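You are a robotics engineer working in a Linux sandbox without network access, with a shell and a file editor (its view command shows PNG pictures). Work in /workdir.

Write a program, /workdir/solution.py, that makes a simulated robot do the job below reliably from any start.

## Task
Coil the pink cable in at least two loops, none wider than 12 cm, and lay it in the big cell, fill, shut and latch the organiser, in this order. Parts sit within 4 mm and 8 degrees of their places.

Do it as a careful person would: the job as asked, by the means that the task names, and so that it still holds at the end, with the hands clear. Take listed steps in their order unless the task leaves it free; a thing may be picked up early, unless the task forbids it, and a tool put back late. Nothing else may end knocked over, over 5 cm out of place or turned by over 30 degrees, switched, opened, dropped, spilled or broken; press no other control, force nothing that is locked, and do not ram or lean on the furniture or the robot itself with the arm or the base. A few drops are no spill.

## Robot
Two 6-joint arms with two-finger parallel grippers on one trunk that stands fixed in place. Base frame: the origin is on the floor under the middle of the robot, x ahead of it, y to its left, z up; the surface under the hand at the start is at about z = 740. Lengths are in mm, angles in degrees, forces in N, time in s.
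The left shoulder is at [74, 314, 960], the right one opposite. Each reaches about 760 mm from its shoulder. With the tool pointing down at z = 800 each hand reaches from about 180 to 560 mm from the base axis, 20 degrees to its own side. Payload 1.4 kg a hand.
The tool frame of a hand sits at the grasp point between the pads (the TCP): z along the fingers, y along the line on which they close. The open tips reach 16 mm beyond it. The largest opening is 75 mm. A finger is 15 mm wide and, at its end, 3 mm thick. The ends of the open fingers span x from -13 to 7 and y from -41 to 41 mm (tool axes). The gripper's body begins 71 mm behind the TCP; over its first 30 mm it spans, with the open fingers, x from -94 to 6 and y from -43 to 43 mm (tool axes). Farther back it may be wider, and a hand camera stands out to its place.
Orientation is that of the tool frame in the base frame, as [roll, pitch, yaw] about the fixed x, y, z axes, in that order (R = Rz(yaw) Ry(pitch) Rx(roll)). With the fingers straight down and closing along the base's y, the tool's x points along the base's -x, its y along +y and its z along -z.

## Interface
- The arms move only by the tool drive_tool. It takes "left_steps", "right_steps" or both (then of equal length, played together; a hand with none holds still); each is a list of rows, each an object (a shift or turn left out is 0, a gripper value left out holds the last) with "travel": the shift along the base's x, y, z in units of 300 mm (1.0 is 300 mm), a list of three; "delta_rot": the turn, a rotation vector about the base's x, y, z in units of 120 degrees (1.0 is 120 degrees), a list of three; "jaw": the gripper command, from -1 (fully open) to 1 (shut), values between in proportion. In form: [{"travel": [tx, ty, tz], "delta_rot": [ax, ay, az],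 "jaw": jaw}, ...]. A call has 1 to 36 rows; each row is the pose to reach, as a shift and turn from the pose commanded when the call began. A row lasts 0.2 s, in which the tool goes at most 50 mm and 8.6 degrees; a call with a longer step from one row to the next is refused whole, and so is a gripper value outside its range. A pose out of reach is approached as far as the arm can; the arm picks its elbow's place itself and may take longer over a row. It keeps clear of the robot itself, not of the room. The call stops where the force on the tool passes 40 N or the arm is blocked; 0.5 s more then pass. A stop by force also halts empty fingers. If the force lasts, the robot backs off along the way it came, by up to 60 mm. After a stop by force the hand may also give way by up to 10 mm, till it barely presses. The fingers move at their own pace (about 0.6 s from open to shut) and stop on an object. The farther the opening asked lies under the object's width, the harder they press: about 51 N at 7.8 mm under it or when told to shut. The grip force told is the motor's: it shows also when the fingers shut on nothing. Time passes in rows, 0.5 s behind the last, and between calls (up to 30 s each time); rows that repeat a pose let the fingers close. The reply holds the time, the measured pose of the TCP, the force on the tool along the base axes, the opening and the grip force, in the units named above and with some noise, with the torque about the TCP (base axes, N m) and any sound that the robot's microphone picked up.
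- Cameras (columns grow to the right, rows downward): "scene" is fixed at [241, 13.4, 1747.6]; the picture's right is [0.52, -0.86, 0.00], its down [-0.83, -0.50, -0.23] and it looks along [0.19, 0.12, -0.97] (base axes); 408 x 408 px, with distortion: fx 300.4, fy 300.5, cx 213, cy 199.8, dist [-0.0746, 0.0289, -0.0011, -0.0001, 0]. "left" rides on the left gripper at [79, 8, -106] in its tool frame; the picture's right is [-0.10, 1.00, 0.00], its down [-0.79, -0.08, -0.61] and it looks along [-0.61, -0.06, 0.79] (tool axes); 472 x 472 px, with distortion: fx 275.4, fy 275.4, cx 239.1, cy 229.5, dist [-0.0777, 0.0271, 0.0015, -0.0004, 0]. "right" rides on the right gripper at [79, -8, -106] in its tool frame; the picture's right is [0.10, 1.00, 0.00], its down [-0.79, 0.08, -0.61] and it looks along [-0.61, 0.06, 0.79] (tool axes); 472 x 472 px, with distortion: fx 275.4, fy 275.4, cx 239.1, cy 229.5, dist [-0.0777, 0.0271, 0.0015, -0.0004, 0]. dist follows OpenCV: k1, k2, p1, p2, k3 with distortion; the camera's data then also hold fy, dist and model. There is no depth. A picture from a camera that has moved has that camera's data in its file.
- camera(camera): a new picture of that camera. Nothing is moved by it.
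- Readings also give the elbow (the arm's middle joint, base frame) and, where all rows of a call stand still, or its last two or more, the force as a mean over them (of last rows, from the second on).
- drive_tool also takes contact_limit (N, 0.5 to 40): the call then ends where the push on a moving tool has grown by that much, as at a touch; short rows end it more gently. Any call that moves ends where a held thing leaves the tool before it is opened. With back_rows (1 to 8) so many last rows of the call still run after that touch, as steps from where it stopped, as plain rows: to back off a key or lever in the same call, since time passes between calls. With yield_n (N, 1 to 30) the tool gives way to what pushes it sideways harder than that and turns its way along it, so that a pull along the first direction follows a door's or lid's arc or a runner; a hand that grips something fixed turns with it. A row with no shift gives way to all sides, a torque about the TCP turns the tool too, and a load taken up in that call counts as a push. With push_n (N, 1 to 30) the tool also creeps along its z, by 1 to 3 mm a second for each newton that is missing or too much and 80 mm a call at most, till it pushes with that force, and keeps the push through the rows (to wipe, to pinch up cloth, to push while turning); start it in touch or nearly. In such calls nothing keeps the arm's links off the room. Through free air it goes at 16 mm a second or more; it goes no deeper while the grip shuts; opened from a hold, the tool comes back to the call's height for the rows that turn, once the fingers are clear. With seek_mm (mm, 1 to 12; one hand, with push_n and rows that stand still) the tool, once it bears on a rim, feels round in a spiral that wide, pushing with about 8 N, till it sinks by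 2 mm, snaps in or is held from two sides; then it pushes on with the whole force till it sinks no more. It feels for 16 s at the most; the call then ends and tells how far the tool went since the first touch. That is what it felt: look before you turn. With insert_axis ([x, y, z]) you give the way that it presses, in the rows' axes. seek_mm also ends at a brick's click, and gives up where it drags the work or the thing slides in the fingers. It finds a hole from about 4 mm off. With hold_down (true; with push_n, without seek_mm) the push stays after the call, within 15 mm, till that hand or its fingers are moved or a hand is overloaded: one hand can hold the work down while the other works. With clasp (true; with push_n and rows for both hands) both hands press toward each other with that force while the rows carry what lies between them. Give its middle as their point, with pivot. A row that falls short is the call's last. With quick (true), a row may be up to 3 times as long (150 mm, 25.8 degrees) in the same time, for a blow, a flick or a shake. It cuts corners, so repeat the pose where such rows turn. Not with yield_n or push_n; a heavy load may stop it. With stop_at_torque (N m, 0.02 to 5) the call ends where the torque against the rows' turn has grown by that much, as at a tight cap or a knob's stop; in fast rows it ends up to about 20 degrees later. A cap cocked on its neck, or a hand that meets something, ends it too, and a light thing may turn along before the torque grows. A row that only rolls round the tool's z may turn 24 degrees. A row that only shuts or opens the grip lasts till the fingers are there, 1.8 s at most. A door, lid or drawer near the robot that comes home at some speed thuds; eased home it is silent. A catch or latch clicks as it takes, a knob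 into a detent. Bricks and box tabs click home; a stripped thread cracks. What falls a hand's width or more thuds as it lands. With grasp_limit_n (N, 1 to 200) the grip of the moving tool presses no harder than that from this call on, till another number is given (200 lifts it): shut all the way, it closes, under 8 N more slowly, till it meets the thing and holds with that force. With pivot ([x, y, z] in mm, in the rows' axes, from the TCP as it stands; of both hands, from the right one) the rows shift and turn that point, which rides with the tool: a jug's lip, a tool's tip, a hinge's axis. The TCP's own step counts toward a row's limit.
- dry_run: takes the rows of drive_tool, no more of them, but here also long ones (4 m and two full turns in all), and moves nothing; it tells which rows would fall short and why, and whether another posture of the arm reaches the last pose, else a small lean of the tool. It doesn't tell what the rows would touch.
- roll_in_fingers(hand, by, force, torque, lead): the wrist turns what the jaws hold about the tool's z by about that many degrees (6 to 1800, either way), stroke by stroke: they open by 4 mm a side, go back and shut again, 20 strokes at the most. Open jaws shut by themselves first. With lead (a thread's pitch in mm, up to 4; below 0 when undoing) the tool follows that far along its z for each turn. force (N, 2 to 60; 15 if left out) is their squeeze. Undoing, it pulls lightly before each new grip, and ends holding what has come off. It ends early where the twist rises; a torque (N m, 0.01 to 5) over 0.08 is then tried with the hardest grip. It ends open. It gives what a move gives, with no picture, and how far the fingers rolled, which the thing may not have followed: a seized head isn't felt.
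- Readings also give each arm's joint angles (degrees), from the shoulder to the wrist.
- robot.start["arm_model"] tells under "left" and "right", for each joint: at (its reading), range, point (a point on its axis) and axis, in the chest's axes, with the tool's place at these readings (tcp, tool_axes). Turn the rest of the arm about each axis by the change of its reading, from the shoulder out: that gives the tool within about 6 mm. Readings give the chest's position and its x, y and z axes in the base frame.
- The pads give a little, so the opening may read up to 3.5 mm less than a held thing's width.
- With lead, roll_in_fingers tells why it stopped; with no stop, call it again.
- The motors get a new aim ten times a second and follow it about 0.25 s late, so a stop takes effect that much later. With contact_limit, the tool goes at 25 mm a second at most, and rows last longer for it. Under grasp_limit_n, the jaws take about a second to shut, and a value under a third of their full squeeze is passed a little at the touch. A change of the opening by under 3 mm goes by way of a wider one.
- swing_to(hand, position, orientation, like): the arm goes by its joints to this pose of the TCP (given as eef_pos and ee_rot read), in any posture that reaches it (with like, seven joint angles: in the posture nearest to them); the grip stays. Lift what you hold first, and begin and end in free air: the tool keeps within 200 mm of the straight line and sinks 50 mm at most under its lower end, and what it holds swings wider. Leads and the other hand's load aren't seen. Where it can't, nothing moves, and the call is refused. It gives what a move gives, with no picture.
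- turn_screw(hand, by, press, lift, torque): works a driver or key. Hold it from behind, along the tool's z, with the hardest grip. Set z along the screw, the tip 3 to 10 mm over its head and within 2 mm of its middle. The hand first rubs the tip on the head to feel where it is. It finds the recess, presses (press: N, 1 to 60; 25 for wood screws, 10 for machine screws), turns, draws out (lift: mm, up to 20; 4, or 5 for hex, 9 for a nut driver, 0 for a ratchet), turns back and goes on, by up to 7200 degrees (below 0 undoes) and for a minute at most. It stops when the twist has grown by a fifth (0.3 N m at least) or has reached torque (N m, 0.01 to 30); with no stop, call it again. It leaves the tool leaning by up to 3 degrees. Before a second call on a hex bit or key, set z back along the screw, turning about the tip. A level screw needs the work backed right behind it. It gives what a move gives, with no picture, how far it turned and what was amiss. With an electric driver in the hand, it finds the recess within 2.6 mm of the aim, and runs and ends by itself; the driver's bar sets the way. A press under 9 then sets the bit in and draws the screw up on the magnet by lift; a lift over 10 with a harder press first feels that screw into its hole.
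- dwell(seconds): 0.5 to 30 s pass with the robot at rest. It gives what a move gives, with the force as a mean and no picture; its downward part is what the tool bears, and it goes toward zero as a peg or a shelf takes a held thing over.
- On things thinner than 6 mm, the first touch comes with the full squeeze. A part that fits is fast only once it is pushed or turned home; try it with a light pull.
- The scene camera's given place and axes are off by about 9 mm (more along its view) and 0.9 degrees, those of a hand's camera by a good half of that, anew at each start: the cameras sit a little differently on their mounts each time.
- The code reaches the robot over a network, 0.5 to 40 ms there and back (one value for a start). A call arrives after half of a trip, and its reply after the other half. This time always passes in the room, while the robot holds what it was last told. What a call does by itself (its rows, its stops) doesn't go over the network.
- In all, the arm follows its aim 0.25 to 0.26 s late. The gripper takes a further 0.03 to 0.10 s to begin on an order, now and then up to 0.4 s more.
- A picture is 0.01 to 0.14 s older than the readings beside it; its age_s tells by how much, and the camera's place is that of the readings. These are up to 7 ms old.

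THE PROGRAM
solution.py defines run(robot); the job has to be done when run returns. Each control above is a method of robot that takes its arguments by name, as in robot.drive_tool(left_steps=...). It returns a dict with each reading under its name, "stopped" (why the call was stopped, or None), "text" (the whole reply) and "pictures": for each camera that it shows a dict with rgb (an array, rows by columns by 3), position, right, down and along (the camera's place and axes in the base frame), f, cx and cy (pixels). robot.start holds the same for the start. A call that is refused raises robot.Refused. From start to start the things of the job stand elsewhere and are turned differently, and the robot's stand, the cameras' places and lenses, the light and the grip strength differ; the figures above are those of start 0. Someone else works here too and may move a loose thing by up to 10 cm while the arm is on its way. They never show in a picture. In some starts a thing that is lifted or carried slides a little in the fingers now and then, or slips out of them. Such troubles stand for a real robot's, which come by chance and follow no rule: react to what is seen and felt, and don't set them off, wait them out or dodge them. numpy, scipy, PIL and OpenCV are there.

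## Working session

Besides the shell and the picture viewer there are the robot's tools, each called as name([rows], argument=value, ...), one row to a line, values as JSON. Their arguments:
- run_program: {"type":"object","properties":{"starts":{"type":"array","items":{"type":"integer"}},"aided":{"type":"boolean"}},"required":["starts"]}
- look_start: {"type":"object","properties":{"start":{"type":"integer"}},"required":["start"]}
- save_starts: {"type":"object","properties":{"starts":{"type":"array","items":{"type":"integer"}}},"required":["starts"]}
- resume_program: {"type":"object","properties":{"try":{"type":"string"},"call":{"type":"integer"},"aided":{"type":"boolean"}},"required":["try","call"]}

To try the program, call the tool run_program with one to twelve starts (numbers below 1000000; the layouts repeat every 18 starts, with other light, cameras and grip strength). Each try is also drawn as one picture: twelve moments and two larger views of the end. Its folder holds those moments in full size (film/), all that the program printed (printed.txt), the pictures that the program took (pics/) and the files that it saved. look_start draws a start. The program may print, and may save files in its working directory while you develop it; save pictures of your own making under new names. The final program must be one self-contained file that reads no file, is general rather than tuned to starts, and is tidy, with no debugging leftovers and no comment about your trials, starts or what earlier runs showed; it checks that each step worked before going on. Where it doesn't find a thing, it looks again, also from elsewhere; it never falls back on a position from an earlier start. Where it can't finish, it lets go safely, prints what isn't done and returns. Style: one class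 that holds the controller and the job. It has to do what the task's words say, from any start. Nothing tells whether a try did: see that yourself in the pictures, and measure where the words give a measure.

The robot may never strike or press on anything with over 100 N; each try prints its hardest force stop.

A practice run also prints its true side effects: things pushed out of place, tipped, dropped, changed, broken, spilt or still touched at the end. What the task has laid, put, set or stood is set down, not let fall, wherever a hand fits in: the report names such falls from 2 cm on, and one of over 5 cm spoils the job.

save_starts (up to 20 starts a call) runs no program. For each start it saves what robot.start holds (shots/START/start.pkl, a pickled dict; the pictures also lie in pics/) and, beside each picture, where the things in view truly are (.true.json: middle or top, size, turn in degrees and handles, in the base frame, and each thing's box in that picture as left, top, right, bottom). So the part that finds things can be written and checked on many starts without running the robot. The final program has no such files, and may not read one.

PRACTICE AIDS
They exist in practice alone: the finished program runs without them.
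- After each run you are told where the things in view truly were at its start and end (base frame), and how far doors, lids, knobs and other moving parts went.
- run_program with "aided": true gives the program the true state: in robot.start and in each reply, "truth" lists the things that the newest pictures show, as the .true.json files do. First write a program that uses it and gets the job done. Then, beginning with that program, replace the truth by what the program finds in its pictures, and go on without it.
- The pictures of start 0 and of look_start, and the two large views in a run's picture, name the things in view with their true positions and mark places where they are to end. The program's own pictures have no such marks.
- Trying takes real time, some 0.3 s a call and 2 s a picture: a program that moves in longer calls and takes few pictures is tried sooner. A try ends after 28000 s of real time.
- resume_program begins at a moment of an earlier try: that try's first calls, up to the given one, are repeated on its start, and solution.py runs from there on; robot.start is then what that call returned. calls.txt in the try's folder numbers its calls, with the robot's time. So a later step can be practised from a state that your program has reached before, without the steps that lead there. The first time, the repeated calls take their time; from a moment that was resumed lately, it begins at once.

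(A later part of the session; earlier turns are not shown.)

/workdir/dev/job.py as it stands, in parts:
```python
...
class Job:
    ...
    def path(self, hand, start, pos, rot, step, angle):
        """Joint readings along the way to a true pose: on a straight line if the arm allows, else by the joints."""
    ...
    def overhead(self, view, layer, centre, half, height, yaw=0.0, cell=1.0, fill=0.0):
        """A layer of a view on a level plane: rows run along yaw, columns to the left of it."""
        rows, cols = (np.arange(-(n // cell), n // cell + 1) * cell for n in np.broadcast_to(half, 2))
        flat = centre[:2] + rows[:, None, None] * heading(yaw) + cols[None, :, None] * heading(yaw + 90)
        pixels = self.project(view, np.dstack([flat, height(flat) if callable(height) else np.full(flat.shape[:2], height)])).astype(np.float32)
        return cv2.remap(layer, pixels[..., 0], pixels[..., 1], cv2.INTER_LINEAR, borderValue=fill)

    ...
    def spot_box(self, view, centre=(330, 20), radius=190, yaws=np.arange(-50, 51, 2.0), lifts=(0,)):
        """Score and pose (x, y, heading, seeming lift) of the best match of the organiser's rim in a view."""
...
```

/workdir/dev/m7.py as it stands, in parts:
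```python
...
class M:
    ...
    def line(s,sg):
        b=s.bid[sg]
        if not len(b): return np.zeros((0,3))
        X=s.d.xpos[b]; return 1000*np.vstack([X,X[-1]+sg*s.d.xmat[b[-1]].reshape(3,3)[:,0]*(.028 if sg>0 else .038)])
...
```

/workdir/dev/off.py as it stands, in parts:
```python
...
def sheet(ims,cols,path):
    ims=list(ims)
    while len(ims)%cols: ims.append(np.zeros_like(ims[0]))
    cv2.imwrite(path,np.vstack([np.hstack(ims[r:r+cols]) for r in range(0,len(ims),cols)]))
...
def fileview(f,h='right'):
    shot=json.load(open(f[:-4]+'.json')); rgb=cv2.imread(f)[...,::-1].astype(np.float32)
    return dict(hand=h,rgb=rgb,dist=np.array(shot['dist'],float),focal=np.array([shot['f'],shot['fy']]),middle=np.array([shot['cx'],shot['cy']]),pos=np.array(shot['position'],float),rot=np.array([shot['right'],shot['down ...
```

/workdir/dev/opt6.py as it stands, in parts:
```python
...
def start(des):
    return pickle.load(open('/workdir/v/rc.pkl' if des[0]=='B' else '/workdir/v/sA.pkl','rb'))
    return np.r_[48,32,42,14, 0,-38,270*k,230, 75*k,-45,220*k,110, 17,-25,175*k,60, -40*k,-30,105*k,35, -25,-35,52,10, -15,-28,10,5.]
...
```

run_program(starts=[168,169,170,171,172,173,174,175,176,177,178,179], aided=false)

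```text
start 168: the program ran to its end; ended at 563 s after 423 calls; force stops 0; side effects: none; picture: runs/079_start168/film.png
truly, at the start (base frame, mm): pink cable middle [392.0, -352.0, 742.0]; big cell top [322.0, -91.0, 742.0], turned -100.0 degrees; guest cable organiser middle [327.0, -58.0, 753.0], turned -100.0 degrees; strapped white cable middle [371.0, 2.0, 752.0], turned -100.0 degrees; strapped white cable middle [527.0, 115.0, 750.0], turned 58.0 degrees; organiser lid middle [457.0, -82.0, 751.0], turned to 188.4 degrees (shut 0.0, open 200.0); wide pink plug middle [545.0, -359.0, 744.0], turned -122.0 degrees; small pink plug middle [513.0, -410.0, 743.0], turned -122.0 degrees
truly, at the end (base frame, mm): pink cable middle [360.0, -135.0, 751.0]; big cell top [353.0, -127.0, 742.0], turned -105.0 degrees; guest cable organiser middle [360.0, -94.0, 753.0], turned -105.0 degrees; strapped white cable middle [407.0, -36.0, 752.0], turned -104.0 degrees; strapped white cable middle [346.0, -23.0, 752.0], turned -103.0 degrees; right organiser latch middle [284.0, -132.0, 764.0], turned to 0.0 degrees (shut 0.0, open 110.0); wide pink plug middle [331.0, -136.0, 747.0], turned 59.0 degrees; organiser lid middle [362.0, -95.0, 773.0], turned to -0.0 degrees (shut 0.0, open 200.0); small pink plug middle [411.0, -109.0, 745.0], turned -43.0 degrees
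truly, parts that move: organiser lid turns from 0 (shut) to 200 (open) degrees: 188.4 at the start, -0 to 188.5 on the way, -0 at the end; left organiser latch turns from 0 (shut) to 110 (open) degrees: 88 at the start, -0 to 88.5 on the way, 0 at the end; right organiser latch turns from 0 (shut) to 110 (open) degrees: 88 at the start, 0 to 88.5 on the way, 0 at the end

start 169: the program ran to its end; ended at 547 s after 405 calls; force stops 0; side effects: none; picture: runs/079_start169/film.png
truly, at the start (base frame, mm): pink cable middle [304.0, -326.0, 742.0]; big cell top [289.0, 10.0, 742.0], turned -118.0 degrees; guest cable organiser middle [303.0, 40.0, 753.0], turned -118.0 degrees; strapped white cable middle [364.0, 83.0, 752.0], turned -118.0 degrees; strapped white cable middle [271.0, 245.0, 750.0], turned -178.0 degrees; organiser lid middle [420.0, -22.0, 751.0], turned to 188.4 degrees (shut 0.0, open 200.0); wide pink plug middle [431.0, -223.0, 744.0], turned -62.0 degrees; small pink plug middle [459.0, -276.0, 743.0], turned -62.0 degrees; leaflet middle [670.0, 129.0, 873.0], turned -79.0 degrees
truly, at the end (base frame, mm): pink cable middle [287.0, -14.0, 750.0]; big cell top [296.0, -8.0, 742.0], turned -123.0 degrees; guest cable organiser middle [313.0, 21.0, 753.0], turned -123.0 degrees; strapped white cable middle [378.0, 63.0, 752.0], turned -122.0 degrees; strapped white cable middle [324.0, 96.0, 752.0], turned -124.0 degrees; left organiser latch middle [290.0, 103.0, 764.0], turned to 0.0 degrees (shut 0.0, open 110.0); small pink plug middle [289.0, 62.0, 746.0], turned 19.0 degrees
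truly, parts that move: organiser lid turns from 0 (shut) to 200 (open) degrees: 188.4 at the start, -0 to 190.5 on the way, -0 at the end; right organiser latch turns from 0 (shut) to 110 (open) degrees: 88 at the start, 0 to 88.5 on the way, 0 at the end; left organiser latch turns from 0 (shut) to 110 (open) degrees: 88 at the start, 0 to 88.5 on the way, 0 at the end

start 170: the program ran to its end; ended at 582 s after 425 calls; force stops 0; side effects: none; picture: runs/079_start170/film.png
truly, at the start (base frame, mm): pink cable middle [297.0, -239.0, 742.0]; big cell top [295.0, -10.0, 742.0], turned -89.0 degrees; guest cable organiser middle [293.0, 24.0, 753.0], turned -89.0 degrees; strapped white cable middle [325.0, 91.0, 752.0], turned -89.0 degrees; strapped white cable middle [456.0, 313.0, 750.0], turned -127.0 degrees; wide pink plug middle [427.0, -209.0, 744.0], turned -94.0 degrees; organiser lid middle [425.0, 25.0, 751.0], turned to 188.4 degrees (shut 0.0, open 200.0); small pink plug middle [423.0, -269.0, 743.0], turned -94.0 degrees; leaflet middle [688.0, 48.0, 873.0], turned -91.0 degrees
truly, at the end (base frame, mm): pink cable middle [348.0, -66.0, 749.0]; big cell top [337.0, -57.0, 742.0], turned -93.0 degrees; guest cable organiser middle [337.0, -24.0, 753.0], turned -93.0 degrees; strapped white cable middle [372.0, 45.0, 752.0], turned -92.0 degrees; strapped white cable middle [309.0, 45.0, 752.0], turned -93.0 degrees; right organiser latch middle [270.0, -77.0, 764.0], turned to 0.0 degrees (shut 0.0, open 110.0); wide pink plug middle [295.0, -65.0, 747.0], turned 61.0 degrees; left organiser latch middle [276.0, 35.0, 764.0], turned to 0.0 degrees (shut 0.0, open 110.0)
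truly, parts that move: organiser lid turns from 0 (shut) to 200 (open) degrees: 188.4 at the start, -0 to 188.6 on the way, -0 at the end; left organiser latch turns from 0 (shut) to 110 (open) degrees: 88 at the start, -0 to 88.5 on the way, 0 at the end; right organiser latch turns from 0 (shut) to 110 (open) degrees: 88 at the start, -0 to 88.5 on the way, 0 at the end

start 171: the program ran to its end; ended at 601 s after 435 calls; force stops 0; side effects: none; picture: runs/079_start171/film.png
truly, at the start (base frame, mm): pink cable middle [311.0, -261.0, 742.0]; big cell top [240.0, 100.0, 742.0], turned -124.0 degrees; guest cable organiser middle [258.0, 129.0, 753.0], turned -124.0 degrees; strapped white cable middle [323.0, 165.0, 752.0], turned -124.0 degrees; strapped white cable middle [355.0, 325.0, 750.0], turned 33.0 degrees; organiser lid middle [367.0, 55.0, 751.0], turned to 188.4 degrees (shut 0.0, open 200.0); wide pink plug middle [451.0, -177.0, 744.0], turned -70.0 degrees; leaflet middle [689.0, 100.0, 873.0], turned -90.0 degrees
truly, at the end (base frame, mm): pink cable middle [300.0, 71.0, 749.0]; big cell top [304.0, 77.0, 742.0], turned -141.0 degrees; guest cable organiser middle [329.0, 100.0, 753.0], turned -141.0 degrees; strapped white cable middle [404.0, 118.0, 752.0], turned -140.0 degrees; strapped white cable middle [362.0, 165.0, 752.0], turned -140.0 degrees; left organiser latch middle [333.0, 185.0, 764.0], turned to 0.0 degrees (shut 0.0, open 110.0); right organiser latch middle [245.0, 115.0, 764.0], turned to 0.0 degrees (shut 0.0, open 110.0); organiser lid middle [330.0, 98.0, 773.0], turned to -0.0 degrees (shut 0.0, open 200.0); small pink plug middle [344.0, 113.0, 748.0], turned -10.0 degrees
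truly, parts that move: organiser lid turns from 0 (shut) to 200 (open) degrees: 188.4 at the start, -0 to 191 on the way, -0 at the end; right organiser latch turns from 0 (shut) to 110 (open) degrees: 88 at the start, 0 to 88.6 on the way, 0 at the end; left organiser latch turns from 0 (shut) to 110 (open) degrees: 88 at the start, 0 to 88.6 on the way, 0 at the end

start 172: the program ran to its end; ended at 637 s after 448 calls; force stops 0; side effects: none; picture: runs/079_start172/film.png
truly, at the start (base frame, mm): pink cable middle [365.0, -256.0, 742.0]; big cell top [355.0, 145.0, 742.0], turned -67.0 degrees; guest cable organiser middle [340.0, 175.0, 753.0], turned -67.0 degrees; strapped white cable middle [345.0, 250.0, 752.0], turned -67.0 degrees; strapped white cable middle [280.0, 367.0, 750.0], turned 134.0 degrees; organiser lid middle [462.0, 226.0, 751.0], turned to 188.4 degrees (shut 0.0, open 200.0); wide pink plug middle [511.0, -184.0, 744.0], turned -74.0 degrees; small pink plug middle [527.0, -242.0, 743.0], turned -75.0 degrees
truly, at the end (base frame, mm): pink cable middle [359.0, 114.0, 750.0]; big cell top [358.0, 121.0, 742.0], turned -81.0 degrees; guest cable organiser middle [351.0, 154.0, 753.0], turned -81.0 degrees; strapped white cable middle [372.0, 224.0, 752.0], turned -80.0 degrees; strapped white cable middle [309.0, 214.0, 752.0], turned -78.0 degrees; left organiser latch middle [279.0, 199.0, 764.0], turned to 0.0 degrees (shut 0.0, open 110.0); organiser lid middle [353.0, 154.0, 773.0], turned to -0.0 degrees (shut 0.0, open 200.0); small pink plug middle [405.0, 124.0, 748.0], turned -54.0 degrees; right organiser latch middle [296.0, 89.0, 764.0], turned to 0.0 degrees (shut 0.0, open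 110.0); wide pink plug middle [361.0, 62.0, 751.0], turned -78.0 degrees
truly, parts that move: organiser lid turns from 0 (shut) to 200 (open) degrees: 188.4 at the start, -0 to 188.4 on the way, -0 at the end; left organiser latch turns from 0 (shut) to 110 (open) degrees: 88 at the start, -0 to 88.6 on the way, 0 at the end; right organiser latch turns from 0 (shut) to 110 (open) degrees: 88 at the start, -0 to 88.6 on the way, 0 at the end

start 173: the program ran to its end; ended at 653 s after 487 calls; force stops 0; side effects: none; picture: runs/079_start173/film.png
truly, at the start (base frame, mm): pink cable middle [318.0, -271.0, 742.0]; big cell top [419.0, -26.0, 742.0], turned -69.0 degrees; guest cable organiser middle [405.0, 4.0, 753.0], turned -69.0 degrees; strapped white cable middle [413.0, 79.0, 752.0], turned -69.0 degrees; strapped white cable middle [382.0, 204.0, 750.0], turned -165.0 degrees; wide pink plug middle [417.0, -241.0, 744.0], turned -120.0 degrees; small pink plug middle [387.0, -293.0, 743.0], turned -120.0 degrees; organiser lid middle [529.0, 51.0, 751.0], turned to 188.4 degrees (shut 0.0, open 200.0); leaflet middle [721.0, -126.0, 873.0], turned -91.0 degrees
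truly, at the end (base frame, mm): pink cable middle [416.0, -41.0, 748.0]; big cell top [416.0, -26.0, 742.0], turned -72.0 degrees; guest cable organiser middle [404.0, 5.0, 753.0], turned -72.0 degrees; strapped white cable middle [412.0, 80.0, 752.0], turned -72.0 degrees; strapped white cable middle [353.0, 57.0, 752.0], turned -71.0 degrees; right organiser latch middle [360.0, -68.0, 764.0], turned to 0.0 degrees (shut 0.0, open 110.0); left organiser latch middle [325.0, 38.0, 764.0], turned to 0.0 degrees (shut 0.0, open 110.0)
truly, parts that move: organiser lid turns from 0 (shut) to 200 (open) degrees: 188.4 at the start, -0 to 191.3 on the way, -0 at the end; left organiser latch turns from 0 (shut) to 110 (open) degrees: 88 at the start, -0 to 88.6 on the way, 0 at the end; right organiser latch turns from 0 (shut) to 110 (open) degrees: 88 at the start, -0 to 88.6 on the way, 0 at the end

start 174: the program ran to its end; ended at 618 s after 451 calls; force stops 0; side effects: none; picture: runs/079_start174/film.png
truly, at the start (base frame, mm): pink cable middle [331.0, -89.0, 742.0]; big cell top [292.0, 122.0, 742.0], turned -55.0 degrees; guest cable organiser middle [272.0, 149.0, 753.0], turned -55.0 degrees; strapped white cable middle [261.0, 222.0, 752.0], turned -55.0 degrees; strapped white cable middle [278.0, 376.0, 750.0], turned -138.0 degrees; organiser lid middle [380.0, 224.0, 751.0], turned to 188.4 degrees (shut 0.0, open 200.0); left organiser latch middle [408.0, 312.0, 743.0], turned to 88.0 degrees (shut 0.0, open 110.0); small pink plug middle [487.0, -80.0, 743.0], turned -112.0 degrees; wide pink plug middle [509.0, -24.0, 744.0], turned -112.0 degrees; leaflet middle [663.0, 98.0, 873.0], turned -87.0 degrees
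truly, at the end (base frame, mm): pink cable middle [340.0, 107.0, 750.0]; big cell top [343.0, 124.0, 742.0], turned -70.0 degrees; guest cable organiser middle [330.0, 155.0, 753.0], turned -70.0 degrees; strapped white cable middle [338.0, 229.0, 752.0], turned -71.0 degrees; strapped white cable middle [279.0, 209.0, 752.0], turned -70.0 degrees; left organiser latch middle [251.0, 186.0, 764.0], turned to 0.0 degrees (shut 0.0, open 110.0); organiser lid middle [332.0, 156.0, 773.0], turned to -0.0 degrees (shut 0.0, open 200.0); small pink plug middle [394.0, 121.0, 745.0], turned -54.0 degrees; wide pink plug middle [309.0, 103.0, 749.0], turned 61.0 degrees; right organiser latch middle [288.0, 81.0, 764.0], turned to 0.0 degrees (shut 0.0, open 110.0)
truly, parts that move: organiser lid turns from 0 (shut) to 200 (open) degrees: 188.4 at the start, -0 to 188.5 on the way, -0 at the end; left organiser latch turns from 0 (shut) to 110 (open) degrees: 88 at the start, -0 to 88.5 on the way, 0 at the end; right organiser latch turns from 0 (shut) to 110 (open) degrees: 88 at the start, 0 to 88.5 on the way, 0 at the end

start 175: the program ran to its end; ended at 592 s after 440 calls; force stops 0; side effects: none; picture: runs/079_start175/film.png
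truly, at the start (base frame, mm): pink cable middle [277.0, -136.0, 742.0]; big cell top [363.0, 90.0, 742.0], turned -100.0 degrees; guest cable organiser middle [366.0, 123.0, 753.0], turned -100.0 degrees; strapped white cable middle [410.0, 183.0, 752.0], turned -100.0 degrees; strapped white cable middle [439.0, 411.0, 750.0], turned 117.0 degrees; small pink plug middle [364.0, -117.0, 743.0], turned -127.0 degrees; wide pink plug middle [401.0, -70.0, 744.0], turned -127.0 degrees; organiser lid middle [497.0, 101.0, 751.0], turned to 188.4 degrees (shut 0.0, open 200.0); leaflet middle [719.0, 193.0, 873.0], turned -75.0 degrees
truly, at the end (base frame, mm): pink cable middle [383.0, 48.0, 748.0]; big cell top [396.0, 54.0, 742.0], turned -105.0 degrees; guest cable organiser middle [404.0, 87.0, 753.0], turned -105.0 degrees; strapped white cable middle [452.0, 144.0, 752.0], turned -105.0 degrees; strapped white cable middle [393.0, 159.0, 752.0], turned -103.0 degrees; left organiser latch middle [357.0, 158.0, 764.0], turned to 0.0 degrees (shut 0.0, open 110.0); organiser lid middle [405.0, 86.0, 773.0], turned to -0.0 degrees (shut 0.0, open 200.0); right organiser latch middle [327.0, 50.0, 764.0], turned to 0.0 degrees (shut 0.0, open 110.0); small pink plug middle [460.0, 90.0, 745.0], turned -44.0 degrees
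truly, parts that move: organiser lid turns from 0 (shut) to 200 (open) degrees: 188.4 at the start, -0 to 188.4 on the way, -0 at the end; right organiser latch turns from 0 (shut) to 110 (open) degrees: 88 at the start, -0 to 88.6 on the way, 0 at the end; left organiser latch turns from 0 (shut) to 110 (open) degrees: 88 at the start, 0 to 88.6 on the way, 0 at the end

start 176: the program ran to its end; ended at 612 s after 451 calls; force stops 0; side effects: none; picture: runs/079_start176/film.png
truly, at the start (base frame, mm): pink cable middle [286.0, -313.0, 742.0]; big cell top [257.0, -89.0, 742.0], turned -94.0 degrees; guest cable organiser middle [257.0, -56.0, 753.0], turned -94.0 degrees; strapped white cable middle [295.0, 8.0, 752.0], turned -94.0 degrees; strapped white cable middle [378.0, 288.0, 750.0], turned 118.0 degrees; wide pink plug middle [380.0, -243.0, 744.0], turned -87.0 degrees; organiser lid middle [389.0, -65.0, 751.0], turned to 188.4 degrees (shut 0.0, open 200.0); small pink plug middle [384.0, -303.0, 743.0], turned -87.0 degrees; leaflet middle [657.0, -172.0, 873.0], turned -100.0 degrees
truly, at the end (base frame, mm): pink cable middle [268.0, -139.0, 751.0]; big cell top [272.0, -101.0, 742.0], turned -106.0 degrees; guest cable organiser middle [279.0, -69.0, 753.0], turned -106.0 degrees; strapped white cable middle [329.0, -13.0, 752.0], turned -106.0 degrees; strapped white cable middle [378.0, 288.0, 750.0], turned 118.0 degrees; wide pink plug middle [330.0, -289.0, 752.0], turned 60.0 degrees; right organiser latch middle [462.0, -179.0, 743.0], turned to 88.3 degrees (shut 0.0, open 110.0); organiser lid middle [406.0, -105.0, 751.0], turned to 188.4 degrees (shut 0.0, open 200.0); small pink plug middle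 [329.0, -85.0, 745.0], turned -53.0 degrees
truly, parts that move: organiser lid turns from 0 (shut) to 200 (open) degrees: 188.4 at the start, 187.9 to 190.9 on the way, 188.4 at the end; left organiser latch turns from 0 (shut) to 110 (open) degrees: 88 at the start, 88 to 88.7 on the way, 88.7 at the end; right organiser latch turns from 0 (shut) to 110 (open) degrees: 88 at the start, 87.7 to 88.3 on the way, 88.3 at the end
Stopped: the pink cable could not be laid in a loop. Not done: coil the pink cable in the big cell; put the white cable in its cell; shut the lid; close the left latch; close the right latch.

start 177: the program ran to its end; ended at 580 s after 431 calls; force stops 0; side effects: none; picture: runs/079_start177/film.png
truly, at the start (base frame, mm): pink cable middle [292.0, -224.0, 742.0]; big cell top [261.0, 32.0, 742.0], turned -111.0 degrees; guest cable organiser middle [271.0, 63.0, 753.0], turned -111.0 degrees; strapped white cable middle [326.0, 114.0, 752.0], turned -111.0 degrees; strapped white cable middle [340.0, 268.0, 750.0], turned -114.0 degrees; organiser lid middle [394.0, 16.0, 751.0], turned to 188.4 degrees (shut 0.0, open 200.0); wide pink plug middle [455.0, -205.0, 744.0], turned -94.0 degrees; small pink plug middle [450.0, -265.0, 743.0], turned -94.0 degrees; leaflet middle [650.0, 174.0, 873.0], turned -87.0 degrees
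truly, at the end (base frame, mm): pink cable middle [307.0, -24.0, 749.0]; big cell top [320.0, -21.0, 742.0], turned -120.0 degrees; guest cable organiser middle [335.0, 9.0, 753.0], turned -120.0 degrees; strapped white cable middle [396.0, 52.0, 752.0], turned -119.0 degrees; strapped white cable middle [343.0, 84.0, 752.0], turned -118.0 degrees; left organiser latch middle [308.0, 90.0, 764.0], turned to 0.0 degrees (shut 0.0, open 110.0); wide pink plug middle [272.0, -56.0, 751.0], turned 83.0 degrees
truly, parts that move: organiser lid turns from 0 (shut) to 200 (open) degrees: 188.4 at the start, -0 to 190.9 on the way, -0 at the end; left organiser latch turns from 0 (shut) to 110 (open) degrees: 88 at the start, -0 to 88.5 on the way, 0 at the end; right organiser latch turns from 0 (shut) to 110 (open) degrees: 88 at the start, 0 to 88.8 on the way, 0 at the end

start 178: the program ran to its end; ended at 583 s after 432 calls; force stops 0; side effects: none; picture: runs/079_start178/film.png
truly, at the start (base frame, mm): pink cable middle [296.0, -277.0, 742.0]; big cell top [277.0, -73.0, 742.0], turned -86.0 degrees; guest cable organiser middle [273.0, -39.0, 753.0], turned -86.0 degrees; strapped white cable middle [302.0, 29.0, 752.0], turned -86.0 degrees; strapped white cable middle [394.0, 203.0, 750.0], turned 96.0 degrees; small pink plug middle [443.0, -235.0, 743.0], turned -107.0 degrees; organiser lid middle [405.0, -31.0, 751.0], turned to 188.4 degrees (shut 0.0, open 200.0); wide pink plug middle [461.0, -178.0, 744.0], turned -107.0 degrees; leaflet middle [674.0, -143.0, 873.0], turned -79.0 degrees
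truly, at the end (base frame, mm): pink cable middle [319.0, -96.0, 750.0]; big cell top [313.0, -87.0, 742.0], turned -92.0 degrees; guest cable organiser middle [312.0, -54.0, 753.0], turned -92.0 degrees; strapped white cable middle [346.0, 13.0, 752.0], turned -91.0 degrees; strapped white cable middle [283.0, 12.0, 752.0], turned -90.0 degrees; right organiser latch middle [246.0, -107.0, 764.0], turned to 0.0 degrees (shut 0.0, open 110.0); wide pink plug middle [306.0, -94.0, 755.0], turned -51.0 degrees; organiser lid middle [314.0, -54.0, 773.0], turned to -0.0 degrees (shut 0.0, open 200.0); small pink plug middle [365.0, -64.0, 745.0], turned -28.0 degrees
truly, parts that move: organiser lid turns from 0 (shut) to 200 (open) degrees: 188.4 at the start, -0 to 188.4 on the way, -0 at the end; right organiser latch turns from 0 (shut) to 110 (open) degrees: 88 at the start, -0 to 88.5 on the way, 0 at the end; left organiser latch turns from 0 (shut) to 110 (open) degrees: 88 at the start, -0 to 88.5 on the way, 0 at the end

start 179: the program ran to its end; ended at 523 s after 381 calls; force stops 0; side effects: none; picture: runs/079_start179/film.png
truly, at the start (base frame, mm): pink cable middle [342.0, -210.0, 742.0]; big cell top [306.0, 34.0, 742.0], turned -86.0 degrees; guest cable organiser middle [302.0, 67.0, 753.0], turned -86.0 degrees; strapped white cable middle [331.0, 136.0, 752.0], turned -86.0 degrees; strapped white cable middle [389.0, 298.0, 750.0], turned 56.0 degrees; organiser lid middle [434.0, 76.0, 751.0], turned to 188.4 degrees (shut 0.0, open 200.0); wide pink plug middle [501.0, -244.0, 744.0], turned -113.0 degrees; small pink plug middle [478.0, -299.0, 743.0], turned -113.0 degrees; leaflet middle [694.0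, -37.0, 873.0], turned -86.0 degrees
truly, at the end (base frame, mm): pink cable middle [337.0, -11.0, 749.0]; big cell top [334.0, -7.0, 742.0], turned -90.0 degrees; guest cable organiser middle [332.0, 26.0, 753.0], turned -90.0 degrees; strapped white cable middle [363.0, 94.0, 752.0], turned -90.0 degrees; strapped white cable middle [300.0, 93.0, 752.0], turned -90.0 degrees; left organiser latch middle [268.0, 82.0, 764.0], turned to 0.0 degrees (shut 0.0, open 110.0); wide pink plug middle [323.0, -60.0, 753.0], turned 115.0 degrees
truly, parts that move: organiser lid turns from 0 (shut) to 200 (open) degrees: 188.4 at the start, -0 to 188.4 on the way, -0 at the end; left organiser latch turns from 0 (shut) to 110 (open) degrees: 88 at the start, -0 to 88.5 on the way, 0 at the end; right organiser latch turns from 0 (shut) to 110 (open) degrees: 88 at the start, -0 to 88.5 on the way, 0 at the end
```

```bash
cd /workdir; cat dev/pics.py; ls runs/079_start170 runs/079_start170/pics | head -90 | tr '\n' ' '; echo; head -c 600 runs/079_start170/calls.txt; grep -n "camera" runs/079_start170/calls.txt | tail -32 | cut -c1-80 | tr '\n' ';'; sed -n 1,60p dev/off.py; cat dev/s.sh; grep -il "thud" runs/079_start*/calls.txt runs/079_start*/printed.txt
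```

```text
import glob,json,cv2,numpy as np,sys
def at(run,t,cam='left'):
    T=[float(l.split()[1]) for l in open(f'/workdir/runs/{run}/calls.txt') if l.split()[-1]=='camera']
    fs=[f for f in sorted(glob.glob(f'/workdir/runs/{run}/pics/*.png')) if not f.split('/')[-1].startswith('000')]
    return min([(abs(a-t),a,f) for a,f in zip(T,fs) if cam in f.split('/')[-1]])[1:]
def sheet(items,crop=(130,400,100,370),cols=5,zoom=1):
    ims=[]
    for run,t,cam in items:
        a,f=at(run,t,cam); im=cv2.imread(f)[crop[0]:crop[1],crop[2]:crop[3]]; im=np.uint8(np.clip(im*(110/im.mean()),0,255)); im=cv2.resize(im,None,fx=zoom,fy=zoom,interpolation=cv2.INTER_CUBIC)
        cv2.putText(im,f'{run[9:]} {a:.0f}',(3,14),0,.5,(0,255,255),1); ims.append(im)
    ims+=[ims[0]*0]*(-len(ims)%cols)
    cv2.imwrite('/workdir/v/a.png',np.vstack([np.hstack(ims[k:k+cols]) for k in range(0,len(ims),cols)]))
runs/079_start170: calls.txt film film.png pics printed.txt solution.py  runs/079_start170/pics: 000_left.json 000_left.png 000_right.json 000_right.png 000_scene.json 000_scene.png 005_left.json 005_left.png 007_left.json 007_left.png 009_left.json 009_left.png 012_left.json 012_left.png 014_left.json 014_left.png 016_left.json 016_left.png 019_left.json 019_left.png 021_left.json 021_left.png 025_right.json 025_right.png 027_right.json 027_right.png 030_right.json 030_right.png 032_right.json 032_right.png 034_right.json 034_right.png 037_right.json 037_right.png 039_right.json 039_right.png 057_left.json 057_left.png 061_right.json 061_right.png 063_right.json 063_right.png 066_right.json 066_right.png 068_right.json 068_right.png 070_right.json 070_right.png 073_right.json 073_right.png 086_right.json 086_right.png 102_right.json 102_right.png 105_right.json 105_right.png 107_right.json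 107_right.png 109_right.json 109_right.png 113_right.json 113_right.png 115_right.json 115_right.png 119_left.json 119_left.png 124_left.json 124_left.png 129_right.json 129_right.png 131_right.json 131_right.png 146_right.json 146_right.png 148_right.json 148_right.png 168_right.json 168_right.png 170_right.json 170_right.png 190_right.json 
1 2.2 s drive_tool
2 4.3 s drive_tool
3 6.9 s drive_tool
4 6.9 s camera
5 9.3 s drive_tool
6 9.4 s camera
7 11.2 s drive_tool
8 11.2 s camera
9 12.8 s drive_tool
10 12.8 s camera
11 14.4 s drive_tool
12 14.4 s camera
13 16.0 s drive_tool
14 16.0 s camera
15 18.0 s drive_tool
16 18.0 s camera
17 19.6 s drive_tool
18 19.6 s camera
19 23.4 s drive_tool
20 26.4 s drive_tool
21 26.4 s camera
22 28.2 s drive_tool
23 28.2 s camera
24 29.8 s drive_tool
25 29.8 s camera
26 31.4 s drive_tool
27 31.4 s camera
28 33.0 s drive_tool
29 33.0 s camera
30 35.0 s drive_tool
31 35.1 s camera
32 36.6 s drive_tool196:196 263.6 s camera;212:212 292.3 s camera;216:216 296.1 s camera;218:218 297.2 s camera;220:220 298.5 s camera;239:239 324.3 s camera;241:241 325.5 s camera;258:258 347.6 s camera;260:260 348.8 s camera;281:281 375.9 s camera;283:283 378.2 s camera;291:291 389.3 s camera;306:306 409.3 s camera;318:318 425.5 s camera;321:321 431.4 s camera;324:324 436.3 s camera;326:326 438.0 s camera;328:328 439.4 s camera;331:331 443.3 s camera;344:344 466.1 s camera;346:346 467.6 s camera;349:349 472.2 s camera;358:358 485.7 s camera;363:363 490.4 s camera;365:365 491.7 s camera;367:367 492.7 s camera;372:372 498.7 s camera;375:375 501.0 s camera;385:385 519.1 s camera;401:401 546.2 s camera;403:403 547.5 s camera;415:415 566.2 s camera;import pickle, sys, numpy as np, cv2, json, glob
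sys.path.insert(0,'/workdir/dev')
from job import *
np.set_printoptions(precision=1, suppress=True, linewidth=200, legacy='1.25')
class R: pass
def load(run, name='cal.pkl'):
    d=pickle.load(open(f'/workdir/runs/{run}/{name}','rb')); r=R(); r.start=d['start']; s=Job(r); s.error=d['error']; s.box=d['box']
    s.note=lambda *w: print(*w)
    return s,d
def overlay(s,v,k=2):
    im=cv2.resize(np.uint8(np.clip(v['rgb'][...,::-1]*1.3,0,255)),None,fx=k,fy=k,interpolation=cv2.INTER_CUBIC)
    for a,b in LINES:
        for p in s.project(v,s.placed(np.linspace(a,b,14))): cv2.circle(im,tuple(np.int32((p+.5)*k*16-8)),20,(0,0,255),-1,cv2.LINE_AA,4)
    return im
def sheet(ims,cols,path):
    ims=list(ims)
    while len(ims)%cols: ims.append(np.zeros_like(ims[0]))
    cv2.imwrite(path,np.vstack([np.hstack(ims[r:r+cols]) for r in range(0,len(ims),cols)]))
def startview(st,h):
    shot=st['pictures'][h]; rgb=np.asarray(shot['rgb'],np.float32)
    return dict(hand=h,rgb=rgb,dist=np.array(shot['dist'],float),focal=np.array([shot['f'],shot['fy']]),middle=np.array([shot['cx'],shot['cy']]),pos=np.array(shot['position'],float),rot=np.array([shot['right'],shot['down'],shot['along']],float).T,angles=np.array(st[h+'_joint angles'])[JOINTS],bright=np.log(cv2.GaussianBlur(0.6 * rgb[..., 2] + 0.4 * rgb[..., 1], (0, 0), 0.7) + 25))
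def shot(k):
    st=pickle.load(open(f'/workdir/shots/{k}/start.pkl','rb')); r=R(); r.start=st; T={}
    for f in glob.glob(f'/workdir/shots/{k}/pics/*.true.json'):
        for t in json.load(open(f))['things']: T[t['name']]=t
    return Job(r),st,T
def fileview(f,h='right'):
    shot=json.load(open(f[:-4]+'.json')); rgb=cv2.imread(f)[...,::-1].astype(np.float32)
    return dict(hand=h,rgb=rgb,dist=np.array(shot['dist'],float),focal=np.array([shot['f'],shot['fy']]),middle=np.array([shot['cx'],shot['cy']]),pos=np.array(shot['position'],float),rot=np.array([shot['right'],shot['down'],shot['along']],float).T,pink=3 * (rgb @ np.float32([1, -1.5, 0.5])) / (rgb.sum(2) + 30),bright=np.log(cv2.GaussianBlur(0.6 * rgb[..., 2] + 0.4 * rgb[..., 1], (0, 0), 0.7) + 25))
cd /workdir; date; for d in runs/$1_*; do echo "${d#runs/} tuck $(grep -c ' tuck' $d/log.txt) redo $(grep -c REDO $d/log.txt) str $(grep -c straighten $d/log.txt) short $(grep -c 'short:' $d/log.txt) turned $(grep -o 'turned [0-9]*' $d/log.txt | cut -c8- | tr '\n' ' ') $(grep -e COILED $d/log.txt | cut -d' ' -f1) $(grep -v '^$' $d/log.txt | tail -1 | sed 's/.*Failed://' | cut -c1-100)"; done
python - $1 <<'Q' 2>/dev/null
import cv2,numpy as np,glob,sys
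ims=[]
for d in sorted(glob.glob(f'runs/{sys.argv[1]}_start*')):
    im=[cv2.imread(f'{d}/{n}.png') for n in ('cellB','cellA','cell')]; im=np.vstack([np.zeros((280,280,3),np.uint8) if i is None else cv2.resize(np.uint8(np.clip(i*(105/i.mean()),0,255)),(280,280),interpolation=cv2.INTER_AREA) for i in im])
    if not im.any(): continue
    cv2.putText(im,d[14:],(4,18),0,.6,(0,255,255),2); cv2.circle(im,(140,700),99,(0,255,0),1); ims.append(im)
ims+=[ims[0]*0]*(-len(ims)%6)
cv2.imwrite('v/a.png',np.vstack([np.hstack(ims[k:k+6]) for k in range(0,len(ims),6)]))
Q
```

View /workdir/runs/079_start176/film.png

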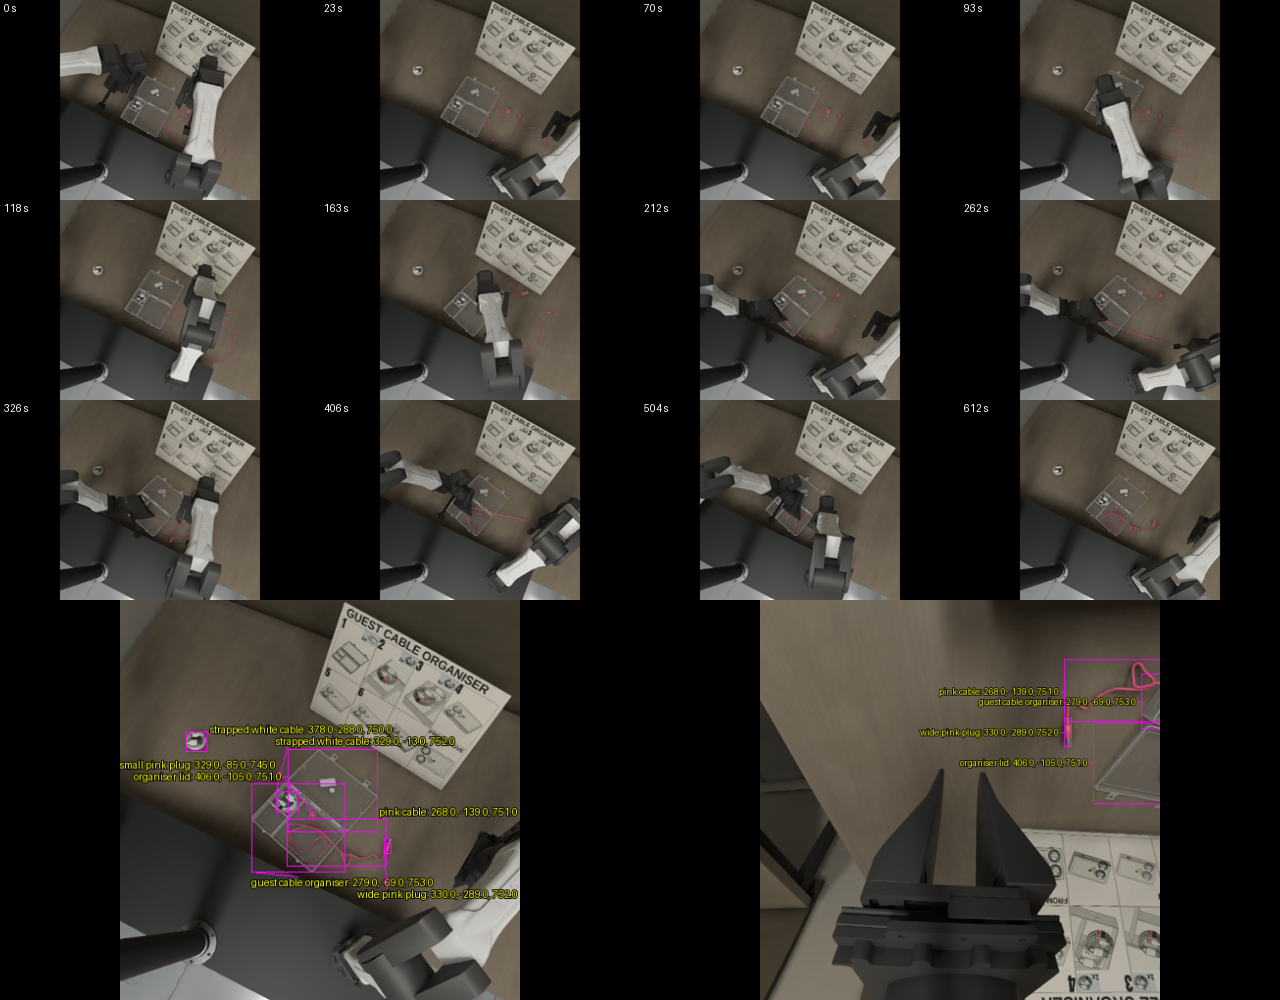

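```bash
cd /workdir; cat > v/w79.py <<'EOF'
import sys,glob,re; sys.path.insert(0,'/workdir/dev')
from off import *
from multiprocessing import Pool
ends={168:(353,-127,-105),169:(296,-8,-123),170:(337,-57,-93),171:(304,77,-141),172:(358,121,-81),173:(416,-26,-72),174:(343,124,-70),175:(396,54,-105),177:(320,-21,-120),178:(313,-87,-92),179:(334,-7,-90)}
class J(Job):
    def __init__(s): pass
    def camera(s,v): return v['pos'],v['rot']
def one(k):
    fs=[f for f in sorted(glob.glob(f'runs/079_start{k}/pics/*.png')) if '/000' not in f]
    c=''.join('r' if 'right' in f else 'l' for f in fs)
    i=[m.start() for m in re.finditer('r(?=l{6})',c)][-1]
    v=fileview(fs[i]); s=J(); x,y,a=ends[k]
    sc,b=s.spot_box(v,(x,y),90,np.arange(a+90-16,a+90+25,2.0),(-14,-7,0,7,14))
    im=s.overhead(v,v['rgb'],b[:2],80,749+b[3],b[2],0.5)[::-1,::-1]
    im=np.uint8(np.clip(im[...,::-1]*(110/im.mean()),0,255)).copy()
    for g in range(0,321,20): cv2.line(im,(g,0),(g,6),(0,255,255)); cv2.line(im,(0,g),(6,g),(0,255,255))
    cv2.circle(im,(160,160),120,(0,255,0),1); cv2.putText(im,f'{k} {fs[i][-13:-10]} s{sc:.0f} l{b[3]:.0f}',(10,22),0,.5,(0,255,255),1)
    return im
with Pool(4) as p: ims=p.map(one,list(ends))
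sheet(ims,4,'v/a.png')
EOF
timeout 60 python v/w79.py
```

```text
(no output)
```

View /workdir/v/a.png

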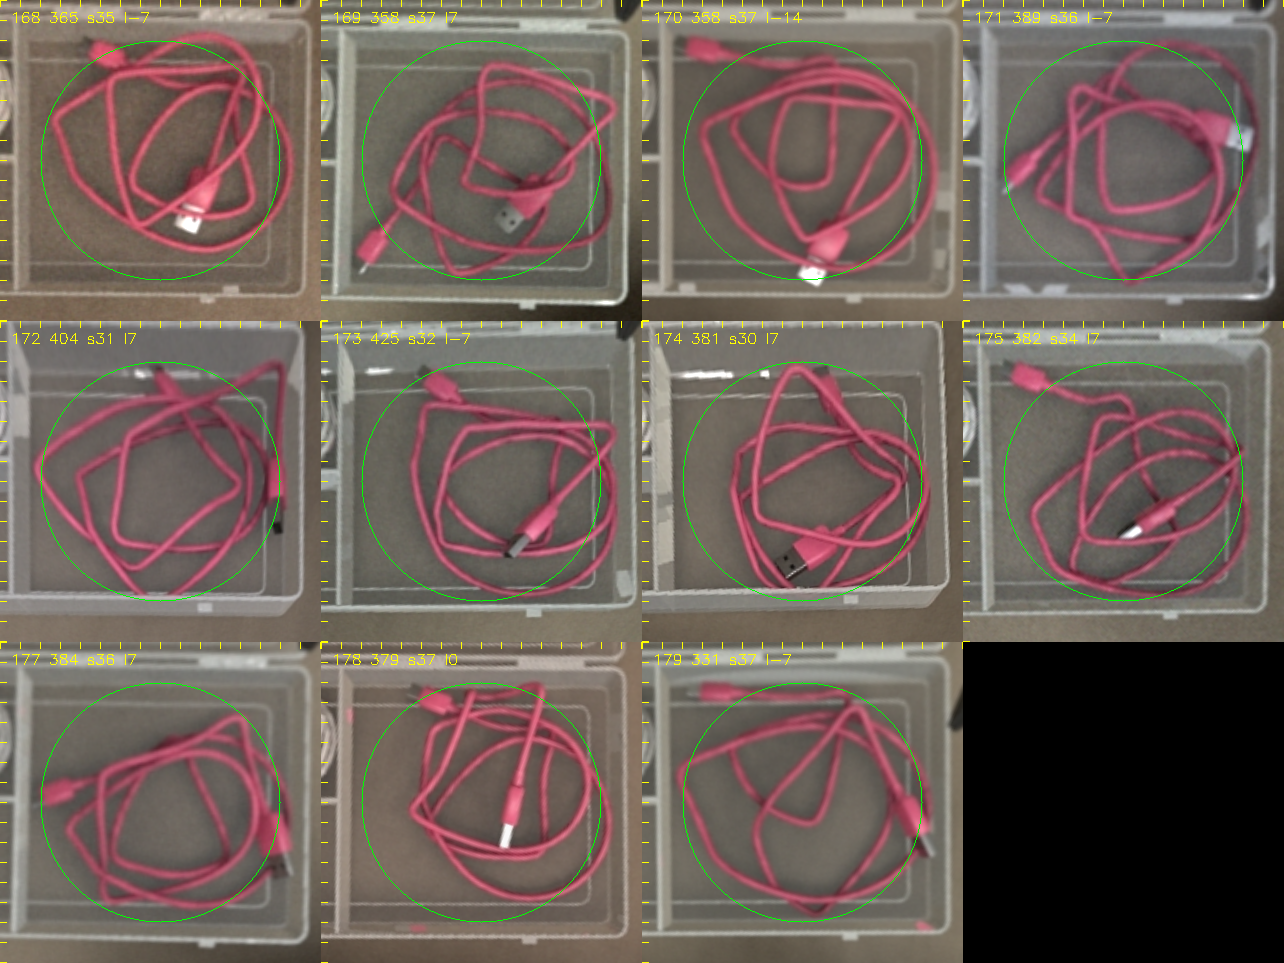

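```bash
cd /workdir; python - <<'EOF'
import sys; sys.path.insert(0,'dev')
from pics import *
run='079_start176'
T=[float(l.split()[1]) for l in open(f'runs/{run}/calls.txt') if l.split()[-1]=='camera']
fs=[f for f in sorted(glob.glob(f'runs/{run}/pics/*.png')) if '/000' not in f]
L=[(a,f) for a,f in zip(T,fs) if a>345 and 'right' in f]
print(len(L),[round(a) for a,f in L])
idx=np.linspace(0,len(L)-1,min(len(L),24)).astype(int)
sheet([(run,L[i][0],'right') for i in idx],(40,380,66,406),6,0.72)
EOF
sed -n '/def grip_tail/,/def put_down/p' solution.py; sed -n '/def turn_round/,/def tauten/p' solution.py; sed -n '/def pull(/,/def view_tail/p' solution.py
```

```text
38 [366, 370, 371, 372, 388, 389, 411, 413, 434, 435, 461, 463, 464, 465, 492, 495, 496, 497, 498, 500, 503, 514, 516, 517, 518, 520, 542, 543, 570, 572, 574, 576, 579, 580, 582, 584, 585, 586]
    def grip_tail(self, sense, along):
        """Pinch the bare cable about this far behind a plug, or give None.

        Gives the end's shape round the fingers, how far along it they hold, the hand's yaw and lean and the cable's heading.
        """
        found = self.hook(sense, along) if sense in self.hooks else self.tail(sense, max(along + 45, 130))
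        if found is None:
            return None
        line, pink, cells = found
        hooked = len(self.kinks[sense]) == len(LOBES[sense]['kinks'])

        def cost(k):
            return abs(4 * k + 4 - along) + 0.5 * hooked * max(self.wound(sense, bearing(line[k - 2] - line[k + 2])) - 275, 0)
        for k in sorted(range(max(int(along / 4) - 4, 3), int(along / 4) + 4), key=cost):
            course = bearing(line[k - 2] - line[k + 2])
            offsets = cells - line[k]
            beside = np.abs(offsets @ heading(course + 90))[np.abs(offsets @ heading(course)) < 13]
            width = min(30.0, 2 * beside[beside > 8].min(initial=99) - 10)
            clear = width > 15 and self.off_box(line[k]) > 12 and pink[k] > 0.38 and np.mean(pink[:k + 3] > 0.25) > 0.85
            stance = clear and self.plug_stance(line[k], course, sense, width)
            if stance:
                break
        else:
            return None
        yaw, lean, parallel = stance
        rot = facing(yaw, lean)
        self.approach('right', self.resting('right', line[k], rot, width, TABLE), rot)
        opening = self.pinch('right', line[k], rot, width)
        if opening > 5.5:
            self.let_go('right')
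            return None
        return (line - line[k]) @ turn('z', parallel - yaw)[:2, :2], 4 * k + 4, yaw, lean, course + yaw - parallel

    def put_down(self, way, lean):
    def turn_round(self, sense, length, grip, yaw):
        """Lay the held end down turned toward the cell, for a new grip from the other side, its hook clear of the organiser."""
        shape, along, gripped, lean, course = grip
        plan, tip = LOBES[sense], self.tip('right')[:2]
        ahead = np.vstack([self.plug_of(shape, 32), shape[:along // 4]])
        self.anchor(plan['anchor'][0], max(plan['aside'] - max(205 - length, 0), -15), plan['anchor'][2])
        for reach in np.arange(0.68 * length, length - 24, 4):
            at = self.tip('left')[:2] + reach * heading(plan['drop'])
            turned = min(sense * (self.radial('right', at) + 85 - plan['drop']) % 360, 128 + 0.75 * (length - reach))
            hooks = np.array([at + ahead @ turn('z', course - plan['drop'] - sense * less)[:2, :2] for less in np.linspace(turned - 60, turned, 7)])
            if self.off_box(hooks).min() > 12:
                break
        goal = yaw + 90 * sense + wrap(plan['drop'] + sense * (turned - 90) - (course + yaw - gripped))
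        self.sweep('right', [(*tip, TABLE + 20, yaw), (*(at + [10 * sense, -8]), TABLE + 40, goal - 15 * sense), (*at, TABLE + 6, goal)], lean)
        self.sink('right', TABLE + 6)
        swing = bearing(self.pose('right')[1][:2, 1]) - 90 - gripped
        self.hooks[sense] = self.tip('right')[:2] + shape @ turn('z', -swing)[:2, :2]
        self.ends[sense] = hooks[3, 1]
        self.let_go('right', 16)

    def tauten(self, pull):
    def pull(self, sense):
        """Heading along which one half of the cable is drawn out, clear of the parked plug and of the lid."""
        return -85 - np.clip(0.22 * (self.box[0] - 335), 0, 18) if sense > 0 else -70 + 0.3 * min(self.box[2], 0)

    def straighten(self, sense, length):
        """Draw one half of the cable out by its plug or, where that cannot be gripped, by a strand."""
        plug = self.find_plug(sense)
        grip = plug and self.grip_plug(plug, -sense)
        if not grip:
            self.pull_clear(sense)
            return
        (yaw, lean, pointing), pull, kinks = grip, self.pull(sense), len(self.kinks[sense])
        spot = self.ends[sense] = self.tip('left')[:2] + (length - 50 - 55 * kinks) * heading(pull)
        goal, height = yaw - sense * (wrap(sense * (pointing - pull) - 80 * kinks - 20) + 70), 70
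        if self.in_cell(plug[0]) > -30:
            goal, height = yaw - sense * 200, 170
        self.put_down([(*plug[0], TABLE + height, yaw), (*spot, TABLE + 60, goal), (*spot, TABLE + 7, goal)], lean)

    def grip_strand(self, sense):
        """Pinch the free strand nearest to the plug of one half of the cable; gives the hand's yaw and lean, or None."""
        centre = (self.ends[sense] + self.placed([-130, 0, 0])[:2]) / 2
        view = self.look('right', centre, yaw=0.6 * self.radial('right', centre), height=930)
        cells = np.argwhere(self.pink_map(view, centre, 150) > 0.35) + centre - 150 if view else np.zeros((0, 2))
        for point in sorted(cells[self.off_box(cells) > 18], key=lambda cell: np.linalg.norm(cell - self.ends[sense]))[:900:15]:
            near = cells[np.linalg.norm(cells - point, axis=1) < 16]
            point = near.mean(0)
            axes = np.linalg.svd(near - point)[2]
            straight = len(near) > 60 and np.abs((near - point) @ axes[1]).max() < 6.5
            stance = straight and self.plug_stance(point, bearing(axes[0]), sense, 27)
            if stance:
                point = self.locate_strand(point, bearing(axes[0]), ['right'], 3)
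                return stance[:2] if point is not None and self.pinch_strand('right', point, facing(*stance[:2])) else None
        return None

    def pull_clear(self, sense):
        """Draw one half of the cable a little away from the organiser, by a strand."""
        stance = self.grip_strand(sense)
        if stance:
            (yaw, lean), start, shift = stance, self.tip('right')[:2], 70 * heading(self.box[2] - 90)
            self.put_down([(*start, TABLE + 70, yaw), (*(start + shift), TABLE + 60, yaw), (*(start + shift), TABLE + 6, yaw)], lean)
            self.ends[sense] = self.ends[sense] + shift

    def view_tail(self, centre):
```

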